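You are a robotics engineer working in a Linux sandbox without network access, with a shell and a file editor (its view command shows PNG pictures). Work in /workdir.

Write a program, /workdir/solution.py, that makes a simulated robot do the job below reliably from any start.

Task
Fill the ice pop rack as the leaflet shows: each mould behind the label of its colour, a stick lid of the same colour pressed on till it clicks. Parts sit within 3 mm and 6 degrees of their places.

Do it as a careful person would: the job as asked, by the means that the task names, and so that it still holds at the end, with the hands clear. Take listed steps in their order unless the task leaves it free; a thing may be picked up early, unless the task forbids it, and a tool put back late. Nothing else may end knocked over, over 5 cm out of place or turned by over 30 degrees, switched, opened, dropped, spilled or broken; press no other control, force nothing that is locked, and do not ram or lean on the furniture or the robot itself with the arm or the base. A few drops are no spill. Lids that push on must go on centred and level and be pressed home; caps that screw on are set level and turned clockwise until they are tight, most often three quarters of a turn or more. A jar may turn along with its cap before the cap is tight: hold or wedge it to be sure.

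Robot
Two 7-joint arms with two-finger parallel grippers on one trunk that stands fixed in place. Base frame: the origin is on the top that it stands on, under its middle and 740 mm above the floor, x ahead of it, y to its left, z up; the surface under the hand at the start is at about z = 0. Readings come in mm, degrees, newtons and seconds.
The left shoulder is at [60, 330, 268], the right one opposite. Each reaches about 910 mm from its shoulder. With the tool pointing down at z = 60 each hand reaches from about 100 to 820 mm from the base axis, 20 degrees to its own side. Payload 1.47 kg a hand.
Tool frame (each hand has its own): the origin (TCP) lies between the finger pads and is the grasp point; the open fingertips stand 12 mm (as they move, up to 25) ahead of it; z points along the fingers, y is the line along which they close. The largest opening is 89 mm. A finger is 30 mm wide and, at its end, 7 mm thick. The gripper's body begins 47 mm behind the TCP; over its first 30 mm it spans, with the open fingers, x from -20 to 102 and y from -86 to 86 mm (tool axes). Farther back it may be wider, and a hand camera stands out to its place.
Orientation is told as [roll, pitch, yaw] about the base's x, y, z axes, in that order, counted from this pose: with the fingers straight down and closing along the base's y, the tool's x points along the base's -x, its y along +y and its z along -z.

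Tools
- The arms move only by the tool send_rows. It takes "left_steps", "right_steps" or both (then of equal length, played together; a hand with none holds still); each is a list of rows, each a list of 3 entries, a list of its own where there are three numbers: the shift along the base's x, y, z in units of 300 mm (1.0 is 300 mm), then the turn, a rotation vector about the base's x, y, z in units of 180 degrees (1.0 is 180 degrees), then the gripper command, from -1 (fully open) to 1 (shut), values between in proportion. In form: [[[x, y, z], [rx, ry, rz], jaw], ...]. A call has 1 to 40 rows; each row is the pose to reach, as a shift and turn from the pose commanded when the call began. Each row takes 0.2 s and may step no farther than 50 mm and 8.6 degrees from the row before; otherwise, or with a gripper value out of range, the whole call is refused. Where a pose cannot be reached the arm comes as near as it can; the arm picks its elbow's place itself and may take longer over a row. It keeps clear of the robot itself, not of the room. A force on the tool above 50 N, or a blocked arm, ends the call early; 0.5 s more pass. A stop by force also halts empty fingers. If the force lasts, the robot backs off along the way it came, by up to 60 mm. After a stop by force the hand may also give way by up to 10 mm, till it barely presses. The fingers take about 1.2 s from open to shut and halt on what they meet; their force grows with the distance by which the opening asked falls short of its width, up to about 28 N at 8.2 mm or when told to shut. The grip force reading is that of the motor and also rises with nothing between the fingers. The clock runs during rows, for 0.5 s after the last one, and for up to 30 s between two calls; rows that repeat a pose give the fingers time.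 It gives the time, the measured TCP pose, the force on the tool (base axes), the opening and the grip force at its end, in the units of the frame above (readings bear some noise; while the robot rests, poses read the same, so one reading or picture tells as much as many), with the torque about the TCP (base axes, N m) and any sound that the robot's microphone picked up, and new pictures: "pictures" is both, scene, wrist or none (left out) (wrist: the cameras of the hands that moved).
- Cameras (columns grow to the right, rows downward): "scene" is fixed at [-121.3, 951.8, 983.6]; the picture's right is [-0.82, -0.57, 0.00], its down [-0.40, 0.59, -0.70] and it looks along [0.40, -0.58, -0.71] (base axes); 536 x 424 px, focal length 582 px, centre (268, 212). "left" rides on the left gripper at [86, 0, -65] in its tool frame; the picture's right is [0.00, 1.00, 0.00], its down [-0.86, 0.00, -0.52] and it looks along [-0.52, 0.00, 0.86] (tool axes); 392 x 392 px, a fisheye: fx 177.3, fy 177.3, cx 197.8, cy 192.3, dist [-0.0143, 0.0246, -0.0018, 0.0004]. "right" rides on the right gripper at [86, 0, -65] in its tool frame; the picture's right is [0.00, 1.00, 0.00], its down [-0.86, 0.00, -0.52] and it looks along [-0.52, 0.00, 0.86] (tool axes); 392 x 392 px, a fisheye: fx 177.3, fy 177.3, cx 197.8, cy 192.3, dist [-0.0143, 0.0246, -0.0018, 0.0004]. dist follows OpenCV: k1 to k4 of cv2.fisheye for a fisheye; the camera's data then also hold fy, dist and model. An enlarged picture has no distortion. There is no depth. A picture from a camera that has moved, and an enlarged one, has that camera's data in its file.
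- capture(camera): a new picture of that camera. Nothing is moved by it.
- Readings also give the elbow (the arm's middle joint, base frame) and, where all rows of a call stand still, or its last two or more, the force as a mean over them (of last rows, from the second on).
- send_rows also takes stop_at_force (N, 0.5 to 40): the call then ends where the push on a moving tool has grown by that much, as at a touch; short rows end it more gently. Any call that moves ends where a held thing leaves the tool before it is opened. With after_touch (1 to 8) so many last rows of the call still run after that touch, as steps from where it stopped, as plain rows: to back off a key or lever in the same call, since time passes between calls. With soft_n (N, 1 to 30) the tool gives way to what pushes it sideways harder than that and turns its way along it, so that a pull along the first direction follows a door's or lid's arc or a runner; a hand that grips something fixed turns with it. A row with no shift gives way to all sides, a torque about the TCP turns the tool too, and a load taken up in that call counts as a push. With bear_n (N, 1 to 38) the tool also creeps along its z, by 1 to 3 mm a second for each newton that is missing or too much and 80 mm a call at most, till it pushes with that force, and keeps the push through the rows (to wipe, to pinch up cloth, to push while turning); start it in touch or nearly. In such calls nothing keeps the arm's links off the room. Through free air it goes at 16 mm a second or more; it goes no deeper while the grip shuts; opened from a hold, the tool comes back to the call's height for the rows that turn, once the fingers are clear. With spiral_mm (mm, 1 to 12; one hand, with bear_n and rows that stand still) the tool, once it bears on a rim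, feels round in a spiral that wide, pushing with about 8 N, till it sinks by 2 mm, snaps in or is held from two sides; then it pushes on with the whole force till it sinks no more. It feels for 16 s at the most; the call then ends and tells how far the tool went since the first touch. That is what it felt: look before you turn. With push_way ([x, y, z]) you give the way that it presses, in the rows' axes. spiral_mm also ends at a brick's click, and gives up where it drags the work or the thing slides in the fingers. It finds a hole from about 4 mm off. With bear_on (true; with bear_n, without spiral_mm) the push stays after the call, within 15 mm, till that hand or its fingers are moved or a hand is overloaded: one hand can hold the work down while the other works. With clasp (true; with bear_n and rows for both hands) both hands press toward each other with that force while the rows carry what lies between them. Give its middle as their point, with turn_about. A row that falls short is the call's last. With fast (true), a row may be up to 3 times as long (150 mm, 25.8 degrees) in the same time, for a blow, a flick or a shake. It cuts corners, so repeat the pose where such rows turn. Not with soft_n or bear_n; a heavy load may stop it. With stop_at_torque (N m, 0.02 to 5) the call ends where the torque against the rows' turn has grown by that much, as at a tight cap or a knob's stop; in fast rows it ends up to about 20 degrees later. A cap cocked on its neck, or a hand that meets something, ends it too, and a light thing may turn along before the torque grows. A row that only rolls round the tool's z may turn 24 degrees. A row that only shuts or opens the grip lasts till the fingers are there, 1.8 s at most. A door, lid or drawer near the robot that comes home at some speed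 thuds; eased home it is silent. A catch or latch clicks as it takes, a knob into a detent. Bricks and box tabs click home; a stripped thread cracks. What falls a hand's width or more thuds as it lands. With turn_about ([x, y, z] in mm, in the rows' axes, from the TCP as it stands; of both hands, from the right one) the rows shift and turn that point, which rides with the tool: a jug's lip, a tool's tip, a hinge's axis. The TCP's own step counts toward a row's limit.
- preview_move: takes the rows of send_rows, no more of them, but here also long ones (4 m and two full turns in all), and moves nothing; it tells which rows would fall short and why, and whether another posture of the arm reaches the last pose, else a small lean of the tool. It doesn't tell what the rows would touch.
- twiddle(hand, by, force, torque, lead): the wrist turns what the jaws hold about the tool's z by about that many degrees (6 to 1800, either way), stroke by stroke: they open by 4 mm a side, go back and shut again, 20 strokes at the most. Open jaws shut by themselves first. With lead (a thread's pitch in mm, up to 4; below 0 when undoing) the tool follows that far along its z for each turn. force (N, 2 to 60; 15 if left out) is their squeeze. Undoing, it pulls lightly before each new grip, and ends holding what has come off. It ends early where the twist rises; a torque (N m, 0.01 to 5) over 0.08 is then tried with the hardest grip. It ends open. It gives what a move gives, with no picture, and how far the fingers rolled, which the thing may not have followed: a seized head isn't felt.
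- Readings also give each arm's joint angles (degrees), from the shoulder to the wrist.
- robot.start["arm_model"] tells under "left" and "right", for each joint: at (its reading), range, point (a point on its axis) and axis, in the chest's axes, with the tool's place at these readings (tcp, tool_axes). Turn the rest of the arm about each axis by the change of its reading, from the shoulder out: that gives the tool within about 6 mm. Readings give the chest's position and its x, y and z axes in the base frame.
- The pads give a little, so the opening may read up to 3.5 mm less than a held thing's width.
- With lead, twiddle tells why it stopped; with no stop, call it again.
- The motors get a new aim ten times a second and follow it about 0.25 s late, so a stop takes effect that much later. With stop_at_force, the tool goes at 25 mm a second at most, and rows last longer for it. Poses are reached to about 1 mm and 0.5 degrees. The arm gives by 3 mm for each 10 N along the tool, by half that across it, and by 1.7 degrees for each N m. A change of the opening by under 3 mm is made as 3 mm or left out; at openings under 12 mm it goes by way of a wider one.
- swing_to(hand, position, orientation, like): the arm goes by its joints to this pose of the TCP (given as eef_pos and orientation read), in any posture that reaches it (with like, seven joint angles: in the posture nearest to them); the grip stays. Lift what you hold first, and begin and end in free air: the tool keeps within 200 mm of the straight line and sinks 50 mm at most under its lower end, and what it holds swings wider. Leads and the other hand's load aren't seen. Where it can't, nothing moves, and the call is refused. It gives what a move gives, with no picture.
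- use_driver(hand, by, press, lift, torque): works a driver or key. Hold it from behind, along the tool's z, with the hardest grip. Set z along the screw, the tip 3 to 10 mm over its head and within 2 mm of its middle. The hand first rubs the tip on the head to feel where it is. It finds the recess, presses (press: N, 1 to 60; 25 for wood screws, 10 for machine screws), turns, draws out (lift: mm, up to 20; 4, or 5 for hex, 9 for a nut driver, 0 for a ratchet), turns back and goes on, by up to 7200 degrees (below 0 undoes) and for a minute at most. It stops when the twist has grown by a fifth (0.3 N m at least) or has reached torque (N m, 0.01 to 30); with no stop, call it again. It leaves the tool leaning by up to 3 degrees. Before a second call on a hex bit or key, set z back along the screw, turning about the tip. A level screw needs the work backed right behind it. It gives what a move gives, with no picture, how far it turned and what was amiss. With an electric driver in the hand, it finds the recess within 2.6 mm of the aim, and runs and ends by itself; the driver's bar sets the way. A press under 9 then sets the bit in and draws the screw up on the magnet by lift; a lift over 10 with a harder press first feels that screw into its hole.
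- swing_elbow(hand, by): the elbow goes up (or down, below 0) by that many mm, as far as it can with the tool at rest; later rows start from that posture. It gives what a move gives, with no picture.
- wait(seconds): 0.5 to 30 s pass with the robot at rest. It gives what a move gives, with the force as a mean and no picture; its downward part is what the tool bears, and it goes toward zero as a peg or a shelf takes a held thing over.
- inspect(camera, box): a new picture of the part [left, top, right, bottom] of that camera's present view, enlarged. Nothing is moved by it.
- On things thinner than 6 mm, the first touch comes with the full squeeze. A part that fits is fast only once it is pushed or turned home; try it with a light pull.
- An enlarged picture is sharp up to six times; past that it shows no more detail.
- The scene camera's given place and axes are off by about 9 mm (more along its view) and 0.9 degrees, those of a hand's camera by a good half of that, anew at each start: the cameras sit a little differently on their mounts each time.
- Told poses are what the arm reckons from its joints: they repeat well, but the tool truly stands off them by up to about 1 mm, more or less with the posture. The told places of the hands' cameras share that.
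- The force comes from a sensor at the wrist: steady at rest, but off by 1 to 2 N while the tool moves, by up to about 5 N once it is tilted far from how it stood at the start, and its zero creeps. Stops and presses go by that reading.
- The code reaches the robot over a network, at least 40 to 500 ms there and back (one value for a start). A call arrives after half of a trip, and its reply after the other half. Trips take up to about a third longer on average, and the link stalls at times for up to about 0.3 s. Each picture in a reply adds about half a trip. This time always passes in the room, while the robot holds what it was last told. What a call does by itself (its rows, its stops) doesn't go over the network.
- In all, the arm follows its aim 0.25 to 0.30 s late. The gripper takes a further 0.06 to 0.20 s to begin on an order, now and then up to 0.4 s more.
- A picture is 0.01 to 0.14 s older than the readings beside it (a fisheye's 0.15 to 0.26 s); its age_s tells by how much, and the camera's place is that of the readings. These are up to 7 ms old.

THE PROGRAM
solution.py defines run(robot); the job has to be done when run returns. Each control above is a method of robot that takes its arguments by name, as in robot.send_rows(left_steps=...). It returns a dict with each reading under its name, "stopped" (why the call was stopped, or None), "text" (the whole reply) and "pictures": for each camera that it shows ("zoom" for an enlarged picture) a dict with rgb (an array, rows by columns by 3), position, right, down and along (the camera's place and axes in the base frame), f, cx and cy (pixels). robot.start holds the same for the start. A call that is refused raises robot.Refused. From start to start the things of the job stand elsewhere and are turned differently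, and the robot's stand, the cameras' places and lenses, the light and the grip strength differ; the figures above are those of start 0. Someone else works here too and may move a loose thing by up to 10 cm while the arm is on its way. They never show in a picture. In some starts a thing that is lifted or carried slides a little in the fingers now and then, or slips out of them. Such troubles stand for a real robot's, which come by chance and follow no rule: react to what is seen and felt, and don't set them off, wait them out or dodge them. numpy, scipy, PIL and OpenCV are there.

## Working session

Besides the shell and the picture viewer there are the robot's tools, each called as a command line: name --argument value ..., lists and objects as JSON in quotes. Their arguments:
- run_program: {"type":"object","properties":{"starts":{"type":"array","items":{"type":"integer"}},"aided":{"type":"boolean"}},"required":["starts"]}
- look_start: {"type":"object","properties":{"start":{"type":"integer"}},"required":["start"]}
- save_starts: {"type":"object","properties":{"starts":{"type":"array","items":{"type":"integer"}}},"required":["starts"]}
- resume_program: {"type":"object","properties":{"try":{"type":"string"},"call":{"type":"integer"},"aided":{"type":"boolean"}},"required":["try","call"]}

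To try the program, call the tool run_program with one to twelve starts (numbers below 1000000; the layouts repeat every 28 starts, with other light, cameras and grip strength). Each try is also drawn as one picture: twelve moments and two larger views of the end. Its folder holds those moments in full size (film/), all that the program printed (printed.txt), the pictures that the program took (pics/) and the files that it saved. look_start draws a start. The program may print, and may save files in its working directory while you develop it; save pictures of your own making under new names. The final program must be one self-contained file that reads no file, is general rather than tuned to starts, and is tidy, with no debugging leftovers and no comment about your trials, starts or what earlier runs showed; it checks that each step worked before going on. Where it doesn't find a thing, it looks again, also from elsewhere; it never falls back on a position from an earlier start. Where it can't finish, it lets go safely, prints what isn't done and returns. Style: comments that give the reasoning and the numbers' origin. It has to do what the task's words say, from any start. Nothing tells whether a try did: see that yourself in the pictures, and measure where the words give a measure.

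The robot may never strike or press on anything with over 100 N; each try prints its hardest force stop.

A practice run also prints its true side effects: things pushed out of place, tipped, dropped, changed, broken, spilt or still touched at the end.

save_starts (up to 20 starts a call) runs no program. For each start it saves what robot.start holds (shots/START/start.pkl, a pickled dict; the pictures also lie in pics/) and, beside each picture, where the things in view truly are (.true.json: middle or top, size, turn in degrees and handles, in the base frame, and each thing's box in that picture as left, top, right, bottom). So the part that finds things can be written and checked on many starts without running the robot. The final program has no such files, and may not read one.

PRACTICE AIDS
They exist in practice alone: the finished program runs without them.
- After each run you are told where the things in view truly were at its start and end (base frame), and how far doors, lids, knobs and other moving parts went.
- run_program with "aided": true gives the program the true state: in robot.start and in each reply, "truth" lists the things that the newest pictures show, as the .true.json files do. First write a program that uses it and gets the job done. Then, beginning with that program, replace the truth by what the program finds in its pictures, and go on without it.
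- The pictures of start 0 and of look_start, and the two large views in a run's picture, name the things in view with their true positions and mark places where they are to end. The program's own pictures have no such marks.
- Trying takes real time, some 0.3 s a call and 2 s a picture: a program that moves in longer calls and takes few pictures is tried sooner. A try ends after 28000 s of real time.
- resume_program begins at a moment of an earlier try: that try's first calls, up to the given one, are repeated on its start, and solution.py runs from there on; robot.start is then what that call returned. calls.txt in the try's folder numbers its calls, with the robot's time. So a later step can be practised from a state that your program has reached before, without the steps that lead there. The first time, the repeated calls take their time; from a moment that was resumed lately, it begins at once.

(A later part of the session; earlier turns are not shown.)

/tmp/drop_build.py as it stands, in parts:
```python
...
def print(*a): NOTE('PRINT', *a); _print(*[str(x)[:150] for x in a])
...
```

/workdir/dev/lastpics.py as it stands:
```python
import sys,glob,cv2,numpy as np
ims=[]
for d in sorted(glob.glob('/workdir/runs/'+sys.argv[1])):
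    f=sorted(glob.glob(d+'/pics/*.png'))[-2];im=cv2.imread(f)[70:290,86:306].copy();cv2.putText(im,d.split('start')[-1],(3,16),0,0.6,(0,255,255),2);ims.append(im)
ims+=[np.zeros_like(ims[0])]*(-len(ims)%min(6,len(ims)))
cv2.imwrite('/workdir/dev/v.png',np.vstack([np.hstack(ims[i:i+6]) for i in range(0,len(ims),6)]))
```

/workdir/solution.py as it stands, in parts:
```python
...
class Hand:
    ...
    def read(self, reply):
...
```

run_program --starts '[220,221,222,223,224,225,226,227]'

```text
start 220: the program ran to its end; ended at 671 s after 275 calls; force stops 0; side effects: none; picture: runs/031_start220/film.png
truly, at the start (base frame, mm): white ice pop mould middle [443.0, 270.0, 34.0], turned -97.0 degrees; white ice pop mould middle [189.0, 376.0, 34.0], turned -74.0 degrees; purple ice pop mould middle [285.0, 302.0, 34.0], turned -61.0 degrees; purple ice pop mould middle [365.0, 293.0, 34.0], turned -119.0 degrees; orange ice pop mould middle [186.0, 295.0, 34.0], turned 149.0 degrees; orange ice pop mould middle [312.0, 504.0, 34.0], turned -121.0 degrees; white stick lid middle [264.0, -299.0, 51.0], turned -58.0 degrees; white stick lid middle [259.0, -149.0, 51.0], turned -58.0 degrees; purple stick lid middle [328.0, -259.0, 51.0], turned -58.0 degrees; purple stick lid middle [230.0, -244.0, 51.0], turned -58.0 degrees; orange stick lid middle [195.0, -189.0, 51.0], turned -58.0 degrees; orange stick lid middle [293.0, -204.0, 51.0], turned -58.0 degrees; ice pop rack middle [310.0, 100.0, 25.0], turned -90.0 degrees; leaflet middle [630.0, 168.0, 133.0], turned -77.0 degrees; stick drainer middle [261.0, -224.0, 27.0], turned -58.0 degrees
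truly, at the end (base frame, mm): white ice pop mould middle [348.0, 178.0, 43.0], turned -91.0 degrees; white ice pop mould middle [271.0, 178.0, 43.0], turned -156.0 degrees; purple ice pop mould middle [271.0, 100.0, 43.0], turned -61.0 degrees; purple ice pop mould middle [349.0, 100.0, 43.0], turned -111.0 degrees; orange ice pop mould middle [272.0, 22.0, 43.0], turned 104.0 degrees; orange ice pop mould middle [349.0, 21.0, 43.0], turned -128.0 degrees; white stick lid middle [348.0, 178.0, 74.0], turned -90.0 degrees; purple stick lid middle [271.0, 100.0, 74.0], turned -89.0 degrees; orange stick lid middle [272.0, 22.0, 74.0], turned -90.0 degrees; orange stick lid middle [349.0, 21.0, 74.0], turned -90.0 degrees; stick drainer middle [261.0, -225.0, 27.0], turned -58.0 degrees
all done: six moulds are in place with their lids clicked on

start 221: the program ran to its end; ended at 642 s after 268 calls; force stops 0; side effects: none; picture: runs/031_start221/film.png
truly, at the start (base frame, mm): white ice pop mould middle [450.0, 294.0, 34.0], turned -72.0 degrees; white ice pop mould middle [276.0, 400.0, 34.0], turned -65.0 degrees; purple ice pop mould middle [231.0, 197.0, 34.0], turned -97.0 degrees; purple ice pop mould middle [446.0, 172.0, 34.0], turned -60.0 degrees; orange ice pop mould middle [308.0, 248.0, 34.0], turned -85.0 degrees; orange ice pop mould middle [462.0, 374.0, 34.0], turned -76.0 degrees; white stick lid middle [192.0, -321.0, 51.0], turned -120.0 degrees; white stick lid middle [322.0, -246.0, 51.0], turned -120.0 degrees; purple stick lid middle [257.0, -358.0, 51.0], turned -120.0 degrees; purple stick lid middle [225.0, -264.0, 51.0], turned -120.0 degrees; orange stick lid middle [258.0, -208.0, 51.0], turned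 -120.0 degrees; orange stick lid middle [290.0, -302.0, 51.0], turned -120.0 degrees; ice pop rack middle [310.0, 0.0, 25.0], turned -90.0 degrees; leaflet middle [674.0, 102.0, 133.0], turned -95.0 degrees; stick drainer middle [257.0, -283.0, 27.0], turned -120.0 degrees
truly, at the end (base frame, mm): white ice pop mould middle [349.0, 78.0, 43.0], turned -75.0 degrees; white ice pop mould middle [271.0, 77.0, 43.0], turned -74.0 degrees; purple ice pop mould middle [271.0, -1.0, 43.0], turned -105.0 degrees; purple ice pop mould middle [348.0, -1.0, 43.0], turned -53.0 degrees; orange ice pop mould middle [349.0, -78.0, 43.0], turned -81.0 degrees; orange ice pop mould middle [271.0, -78.0, 43.0], turned -80.0 degrees; white stick lid middle [271.0, 77.0, 74.0], turned -90.0 degrees; white stick lid middle [349.0, 78.0, 74.0], turned -90.0 degrees; purple stick lid middle [348.0, -1.0, 74.0], turned -90.0 degrees; purple stick lid middle [271.0, -1.0, 74.0], turned -90.0 degrees; orange stick lid middle [349.0, -78.0, 74.0], turned -90.0 degrees; orange stick lid middle [271.0, -78.0, 74.0], turned -90.0 degrees; stick drainer middle [257.0, -283.0, 27.0], turned -120.0 degrees
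all done: six moulds are in place with their lids clicked on

start 222: the program ran to its end; ended at 606 s after 263 calls; force stops 0; side effects: none; picture: runs/031_start222/film.png
truly, at the start (base frame, mm): white ice pop mould middle [401.0, 265.0, 34.0], turned -96.0 degrees; white ice pop mould middle [298.0, 347.0, 34.0], turned 85.0 degrees; purple ice pop mould middle [254.0, 177.0, 34.0], turned -72.0 degrees; purple ice pop mould middle [377.0, 191.0, 34.0], turned -84.0 degrees; orange ice pop mould middle [145.0, 209.0, 34.0], turned 109.0 degrees; orange ice pop mould middle [406.0, 329.0, 34.0], turned -83.0 degrees; white stick lid middle [234.0, -311.0, 51.0], turned -107.0 degrees; white stick lid middle [344.0, -209.0, 51.0], turned -107.0 degrees; purple stick lid middle [305.0, -333.0, 51.0], turned -107.0 degrees; purple stick lid middle [253.0, -249.0, 51.0], turned -107.0 degrees; orange stick lid middle [272.0, -187.0, 51.0], turned -107.0 degrees; orange stick lid middle [325.0, -271.0, 51.0], turned -107.0 degrees; leaflet middle [593.0, 70.0, 133.0], turned -87.0 degrees; ice pop rack middle [310.0, 0.0, 25.0], turned -90.0 degrees; stick drainer middle [289.0, -260.0, 27.0], turned -107.0 degrees
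truly, at the end (base frame, mm): white ice pop mould middle [349.0, 78.0, 43.0], turned -93.0 degrees; white ice pop mould middle [271.0, 77.0, 43.0], turned 85.0 degrees; purple ice pop mould middle [272.0, 0.0, 43.0], turned -76.0 degrees; purple ice pop mould middle [348.0, -1.0, 43.0], turned -90.0 degrees; orange ice pop mould middle [271.0, -78.0, 43.0], turned 89.0 degrees; orange ice pop mould middle [349.0, -78.0, 43.0], turned -86.0 degrees; white stick lid middle [271.0, 77.0, 74.0], turned -90.0 degrees; white stick lid middle [349.0, 78.0, 74.0], turned -89.0 degrees; purple stick lid middle [348.0, -1.0, 74.0], turned -90.0 degrees; purple stick lid middle [272.0, 0.0, 74.0], turned -90.0 degrees; orange stick lid middle [271.0, -78.0, 74.0], turned -90.0 degrees; orange stick lid middle [349.0, -78.0, 74.0], turned -90.0 degrees; stick drainer middle [288.0, -260.0, 27.0], turned -107.0 degrees
all done: six moulds are in place with their lids clicked on

start 223: the program ran to its end; ended at 580 s after 273 calls; force stops 0; side effects: none; picture: runs/031_start223/film.png
truly, at the start (base frame, mm): white ice pop mould middle [463.0, 272.0, 34.0], turned -77.0 degrees; white ice pop mould middle [176.0, 368.0, 34.0], turned -76.0 degrees; purple ice pop mould middle [244.0, 296.0, 34.0], turned -89.0 degrees; purple ice pop mould middle [365.0, 275.0, 34.0], turned -58.0 degrees; orange ice pop mould middle [385.0, 351.0, 34.0], turned -61.0 degrees; orange ice pop mould middle [391.0, 483.0, 34.0], turned -88.0 degrees; white stick lid middle [212.0, -228.0, 51.0], turned -87.0 degrees; white stick lid middle [281.0, -95.0, 51.0], turned -87.0 degrees; purple stick lid middle [287.0, -225.0, 51.0], turned -87.0 degrees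; purple stick lid middle [209.0, -163.0, 51.0], turned -87.0 degrees; orange stick lid middle [206.0, -98.0, 51.0], turned -87.0 degrees; orange stick lid middle [284.0, -160.0, 51.0], turned -87.0 degrees; ice pop rack middle [310.0, 100.0, 25.0], turned -90.0 degrees; leaflet middle [672.0, 201.0, 133.0], turned -83.0 degrees; stick drainer middle [246.0, -162.0, 27.0], turned -87.0 degrees
truly, at the end (base frame, mm): white ice pop mould middle [349.0, 178.0, 43.0], turned -76.0 degrees; white ice pop mould middle [270.0, 178.0, 43.0], turned -178.0 degrees; purple ice pop mould middle [271.0, 99.0, 43.0], turned -109.0 degrees; purple ice pop mould middle [349.0, 100.0, 43.0], turned -63.0 degrees; orange ice pop mould middle [348.0, 22.0, 43.0], turned -57.0 degrees; orange ice pop mould middle [271.0, 21.0, 43.0], turned -89.0 degrees; white stick lid middle [270.0, 178.0, 74.0], turned -90.0 degrees; white stick lid middle [349.0, 178.0, 74.0], turned -90.0 degrees; purple stick lid middle [349.0, 100.0, 74.0], turned -90.0 degrees; purple stick lid middle [271.0, 99.0, 74.0], turned -90.0 degrees; orange stick lid middle [271.0, 21.0, 74.0], turned -90.0 degrees; orange stick lid middle [348.0, 22.0, 74.0], turned -90.0 degrees; stick drainer middle [246.0, -162.0, 27.0], turned -87.0 degrees
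all done: six moulds are in place with their lids clicked on

start 224: the program ran to its end; ended at 578 s after 270 calls; force stops 0; side effects: none; picture: runs/031_start224/film.png
truly, at the start (base frame, mm): white ice pop mould middle [446.0, 453.0, 34.0], turned -86.0 degrees; white ice pop mould middle [170.0, 384.0, 34.0], turned -80.0 degrees; purple ice pop mould middle [296.0, 327.0, 34.0], turned -2.0 degrees; purple ice pop mould middle [431.0, 372.0, 34.0], turned -82.0 degrees; orange ice pop mould middle [286.0, 421.0, 34.0], turned -53.0 degrees; orange ice pop mould middle [361.0, 467.0, 34.0], turned -97.0 degrees; white stick lid middle [388.0, -238.0, 51.0], turned -65.0 degrees; white stick lid middle [400.0, -89.0, 51.0], turned -65.0 degrees; purple stick lid middle [456.0, -206.0, 51.0], turned -65.0 degrees; purple stick lid middle [360.0, -180.0, 51.0], turned -65.0 degrees; orange stick lid middle [332.0, -121.0, 51.0], turned -65.0 degrees; orange stick lid middle [428.0, -147.0, 51.0], turned -65.0 degrees; stick drainer middle [394.0, -164.0, 27.0], turned -65.0 degrees; leaflet middle [575.0, 186.0, 133.0], turned -91.0 degrees; ice pop rack middle [310.0, 150.0, 25.0], turned -90.0 degrees
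truly, at the end (base frame, mm): white ice pop mould middle [349.0, 228.0, 43.0], turned -85.0 degrees; white ice pop mould middle [271.0, 227.0, 43.0], turned 173.0 degrees; purple ice pop mould middle [271.0, 150.0, 43.0], turned 7.0 degrees; purple ice pop mould middle [349.0, 150.0, 43.0], turned -76.0 degrees; orange ice pop mould middle [271.0, 71.0, 43.0], turned -45.0 degrees; orange ice pop mould middle [348.0, 72.0, 43.0], turned -91.0 degrees; white stick lid middle [349.0, 228.0, 74.0], turned -90.0 degrees; white stick lid middle [271.0, 227.0, 74.0], turned -90.0 degrees; purple stick lid middle [271.0, 150.0, 74.0], turned -90.0 degrees; purple stick lid middle [349.0, 150.0, 74.0], turned -90.0 degrees; orange stick lid middle [348.0, 72.0, 74.0], turned -90.0 degrees; orange stick lid middle [271.0, 71.0, 74.0], turned -90.0 degrees; stick drainer middle [393.0, -164.0, 27.0], turned -65.0 degrees; ice pop rack middle [310.0, 150.0, 25.0], turned -90.0 degrees
all done: six moulds are in place with their lids clicked on

start 225: the program ran to its end; ended at 540 s after 267 calls; force stops 0; side effects: none; picture: runs/031_start225/film.png
truly, at the start (base frame, mm): white ice pop mould middle [441.0, 277.0, 34.0], turned 164.0 degrees; white ice pop mould middle [170.0, 291.0, 34.0], turned -44.0 degrees; purple ice pop mould middle [305.0, 191.0, 34.0], turned -111.0 degrees; purple ice pop mould middle [412.0, 164.0, 34.0], turned 91.0 degrees; orange ice pop mould middle [246.0, 289.0, 34.0], turned -75.0 degrees; orange ice pop mould middle [316.0, 285.0, 34.0], turned -95.0 degrees; white stick lid middle [291.0, -366.0, 51.0], turned -88.0 degrees; white stick lid middle [360.0, -233.0, 51.0], turned -88.0 degrees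; purple stick lid middle [366.0, -363.0, 51.0], turned -88.0 degrees; purple stick lid middle [288.0, -301.0, 51.0], turned -88.0 degrees; orange stick lid middle [286.0, -236.0, 51.0], turned -88.0 degrees; orange stick lid middle [363.0, -298.0, 51.0], turned -88.0 degrees; leaflet middle [567.0, -10.0, 133.0], turned -94.0 degrees; ice pop rack middle [310.0, 0.0, 25.0], turned -90.0 degrees; stick drainer middle [326.0, -300.0, 27.0], turned -88.0 degrees
truly, at the end (base frame, mm): white ice pop mould middle [349.0, 78.0, 43.0], turned 165.0 degrees; white ice pop mould middle [270.0, 77.0, 43.0], turned -87.0 degrees; purple ice pop mould middle [349.0, 0.0, 43.0], turned -105.0 degrees; purple ice pop mould middle [271.0, -1.0, 43.0], turned 99.0 degrees; orange ice pop mould middle [271.0, -78.0, 43.0], turned -97.0 degrees; orange ice pop mould middle [349.0, -79.0, 43.0], turned -44.0 degrees; white stick lid middle [270.0, 77.0, 74.0], turned -90.0 degrees; white stick lid middle [349.0, 78.0, 74.0], turned -90.0 degrees; purple stick lid middle [349.0, 0.0, 74.0], turned -90.0 degrees; purple stick lid middle [271.0, -1.0, 74.0], turned -90.0 degrees; orange stick lid middle [271.0, -78.0, 74.0], turned -90.0 degrees; orange stick lid middle [349.0, -79.0, 74.0], turned -90.0 degrees; stick drainer middle [325.0, -300.0, 27.0], turned -88.0 degrees
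all done: six moulds are in place with their lids clicked on

start 226: the program ran to its end; ended at 602 s after 267 calls; force stops 0; side effects: none; picture: runs/031_start226/film.png
truly, at the start (base frame, mm): white ice pop mould middle [424.0, 280.0, 34.0], turned -107.0 degrees; white ice pop mould middle [217.0, 347.0, 34.0], turned -6.0 degrees; purple ice pop mould middle [279.0, 186.0, 34.0], turned -86.0 degrees; purple ice pop mould middle [361.0, 170.0, 34.0], turned -112.0 degrees; orange ice pop mould middle [189.0, 236.0, 34.0], turned -54.0 degrees; orange ice pop mould middle [288.0, 384.0, 34.0], turned -120.0 degrees; white stick lid middle [243.0, -313.0, 51.0], turned -93.0 degrees; white stick lid middle [323.0, -187.0, 51.0], turned -93.0 degrees; purple stick lid middle [318.0, -317.0, 51.0], turned -93.0 degrees; purple stick lid middle [246.0, -249.0, 51.0], turned -93.0 degrees; orange stick lid middle [249.0, -184.0, 51.0], turned -93.0 degrees; orange stick lid middle [321.0, -252.0, 51.0], turned -93.0 degrees; ice pop rack middle [310.0, 0.0, 25.0], turned -90.0 degrees; leaflet middle [673.0, 8.0, 133.0], turned -100.0 degrees; stick drainer middle [283.0, -250.0, 27.0], turned -93.0 degrees
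truly, at the end (base frame, mm): white ice pop mould middle [349.0, 78.0, 43.0], turned -106.0 degrees; white ice pop mould middle [270.0, 78.0, 43.0], turned -75.0 degrees; purple ice pop mould middle [271.0, 0.0, 43.0], turned -84.0 degrees; orange ice pop mould middle [272.0, -78.0, 43.0], turned -76.0 degrees; orange ice pop mould middle [349.0, -78.0, 43.0], turned -128.0 degrees; white stick lid middle [270.0, 78.0, 74.0], turned -90.0 degrees; white stick lid middle [349.0, 78.0, 74.0], turned -90.0 degrees; purple stick lid middle [349.0, 0.0, 74.0], turned -90.0 degrees; purple stick lid middle [271.0, 0.0, 74.0], turned -90.0 degrees; orange stick lid middle [272.0, -78.0, 74.0], turned -90.0 degrees; orange stick lid middle [349.0, -78.0, 74.0], turned -90.0 degrees; stick drainer middle [283.0, -250.0, 27.0], turned -93.0 degrees
all done: six moulds are in place with their lids clicked on

start 227: the program ran to its end; ended at 630 s after 273 calls; force stops 0; side effects: none; picture: runs/031_start227/film.png
truly, at the start (base frame, mm): white ice pop mould middle [490.0, 369.0, 34.0], turned -125.0 degrees; white ice pop mould middle [175.0, 395.0, 34.0], turned -122.0 degrees; purple ice pop mould middle [171.0, 240.0, 34.0], turned -125.0 degrees; purple ice pop mould middle [443.0, 235.0, 34.0], turned -102.0 degrees; orange ice pop mould middle [390.0, 305.0, 34.0], turned -84.0 degrees; orange ice pop mould middle [300.0, 478.0, 34.0], turned -144.0 degrees; white stick lid middle [162.0, -208.0, 51.0], turned -101.0 degrees; white stick lid middle [261.0, -95.0, 51.0], turned -101.0 degrees; purple stick lid middle [235.0, -222.0, 51.0], turned -101.0 degrees; purple stick lid middle [174.0, -144.0, 51.0], turned -101.0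 degrees; orange stick lid middle [187.0, -80.0, 51.0], turned -101.0 degrees; orange stick lid middle [248.0, -159.0, 51.0], turned -101.0 degrees; stick drainer middle [211.0, -151.0, 27.0], turned -101.0 degrees; ice pop rack middle [310.0, 100.0, 25.0], turned -90.0 degrees; leaflet middle [696.0, 89.0, 133.0], turned -88.0 degrees
truly, at the end (base frame, mm): white ice pop mould middle [349.0, 177.0, 43.0], turned -132.0 degrees; white ice pop mould middle [271.0, 177.0, 43.0], turned 135.0 degrees; purple ice pop mould middle [271.0, 99.0, 43.0], turned -133.0 degrees; purple ice pop mould middle [349.0, 99.0, 43.0], turned -106.0 degrees; orange ice pop mould middle [349.0, 22.0, 43.0], turned -84.0 degrees; orange ice pop mould middle [271.0, 21.0, 43.0], turned -138.0 degrees; white stick lid middle [271.0, 177.0, 74.0], turned -90.0 degrees; white stick lid middle [349.0, 177.0, 74.0], turned -90.0 degrees; purple stick lid middle [271.0, 99.0, 74.0], turned -90.0 degrees; purple stick lid middle [349.0, 99.0, 74.0], turned -90.0 degrees; orange stick lid middle [349.0, 22.0, 74.0], turned -90.0 degrees; orange stick lid middle [271.0, 21.0, 74.0], turned -90.0 degrees; stick drainer middle [212.0, -151.0, 27.0], turned -101.0 degrees
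all done: six moulds are in place with their lids clicked on
```

```bash
cd /workdir && ls -la solution.py && wc -l solution.py && python3 dev/lastpics.py '03[01]_*' && ls -la dev/v.png
```

```text
-rw-r--r-- 1 agent agent 82453 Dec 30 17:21 solution.py
1579 solution.py
-rw-r--r-- 1 agent agent 1303626 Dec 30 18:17 dev/v.png
```

View /workdir/dev/v.png

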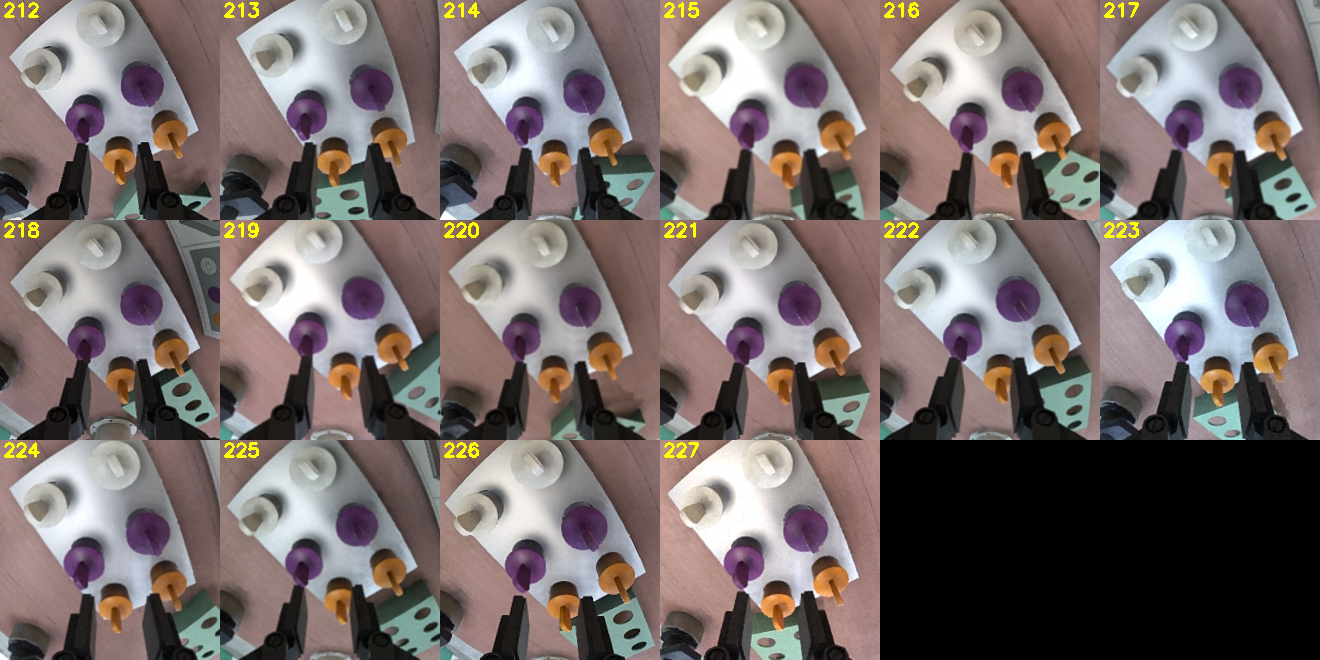

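```bash
cd /workdir && cat dev/lastpics.py; ls -d */03[01]_* */029_* 2>/dev/null | head -40; python3 -c "import ast;ast.parse(open('solution.py').read());print('ok')"; grep -nE "open\(|truth|pickle|imwrite|\.save\(|start [0-9]|earlier run|trial" solution.py
```

```text
import sys,glob,cv2,numpy as np
ims=[]
for d in sorted(glob.glob('/workdir/runs/'+sys.argv[1])):
    f=sorted(glob.glob(d+'/pics/*.png'))[-2];im=cv2.imread(f)[70:290,86:306].copy();cv2.putText(im,d.split('start')[-1],(3,16),0,0.6,(0,255,255),2);ims.append(im)
ims+=[np.zeros_like(ims[0])]*(-len(ims)%min(6,len(ims)))
cv2.imwrite('/workdir/dev/v.png',np.vstack([np.hstack(ims[i:i+6]) for i in range(0,len(ims),6)]))
runs/029_start200
runs/029_start201
runs/029_start202
runs/029_start203
runs/029_start204
runs/029_start205
runs/029_start206
runs/029_start207
runs/029_start208
runs/029_start209
runs/029_start210
runs/029_start211
runs/030_start212
runs/030_start213
runs/030_start214
runs/030_start215
runs/030_start216
runs/030_start217
runs/030_start218
runs/030_start219
runs/031_start220
runs/031_start221
runs/031_start222
runs/031_start223
runs/031_start224
runs/031_start225
runs/031_start226
runs/031_start227
ok
```

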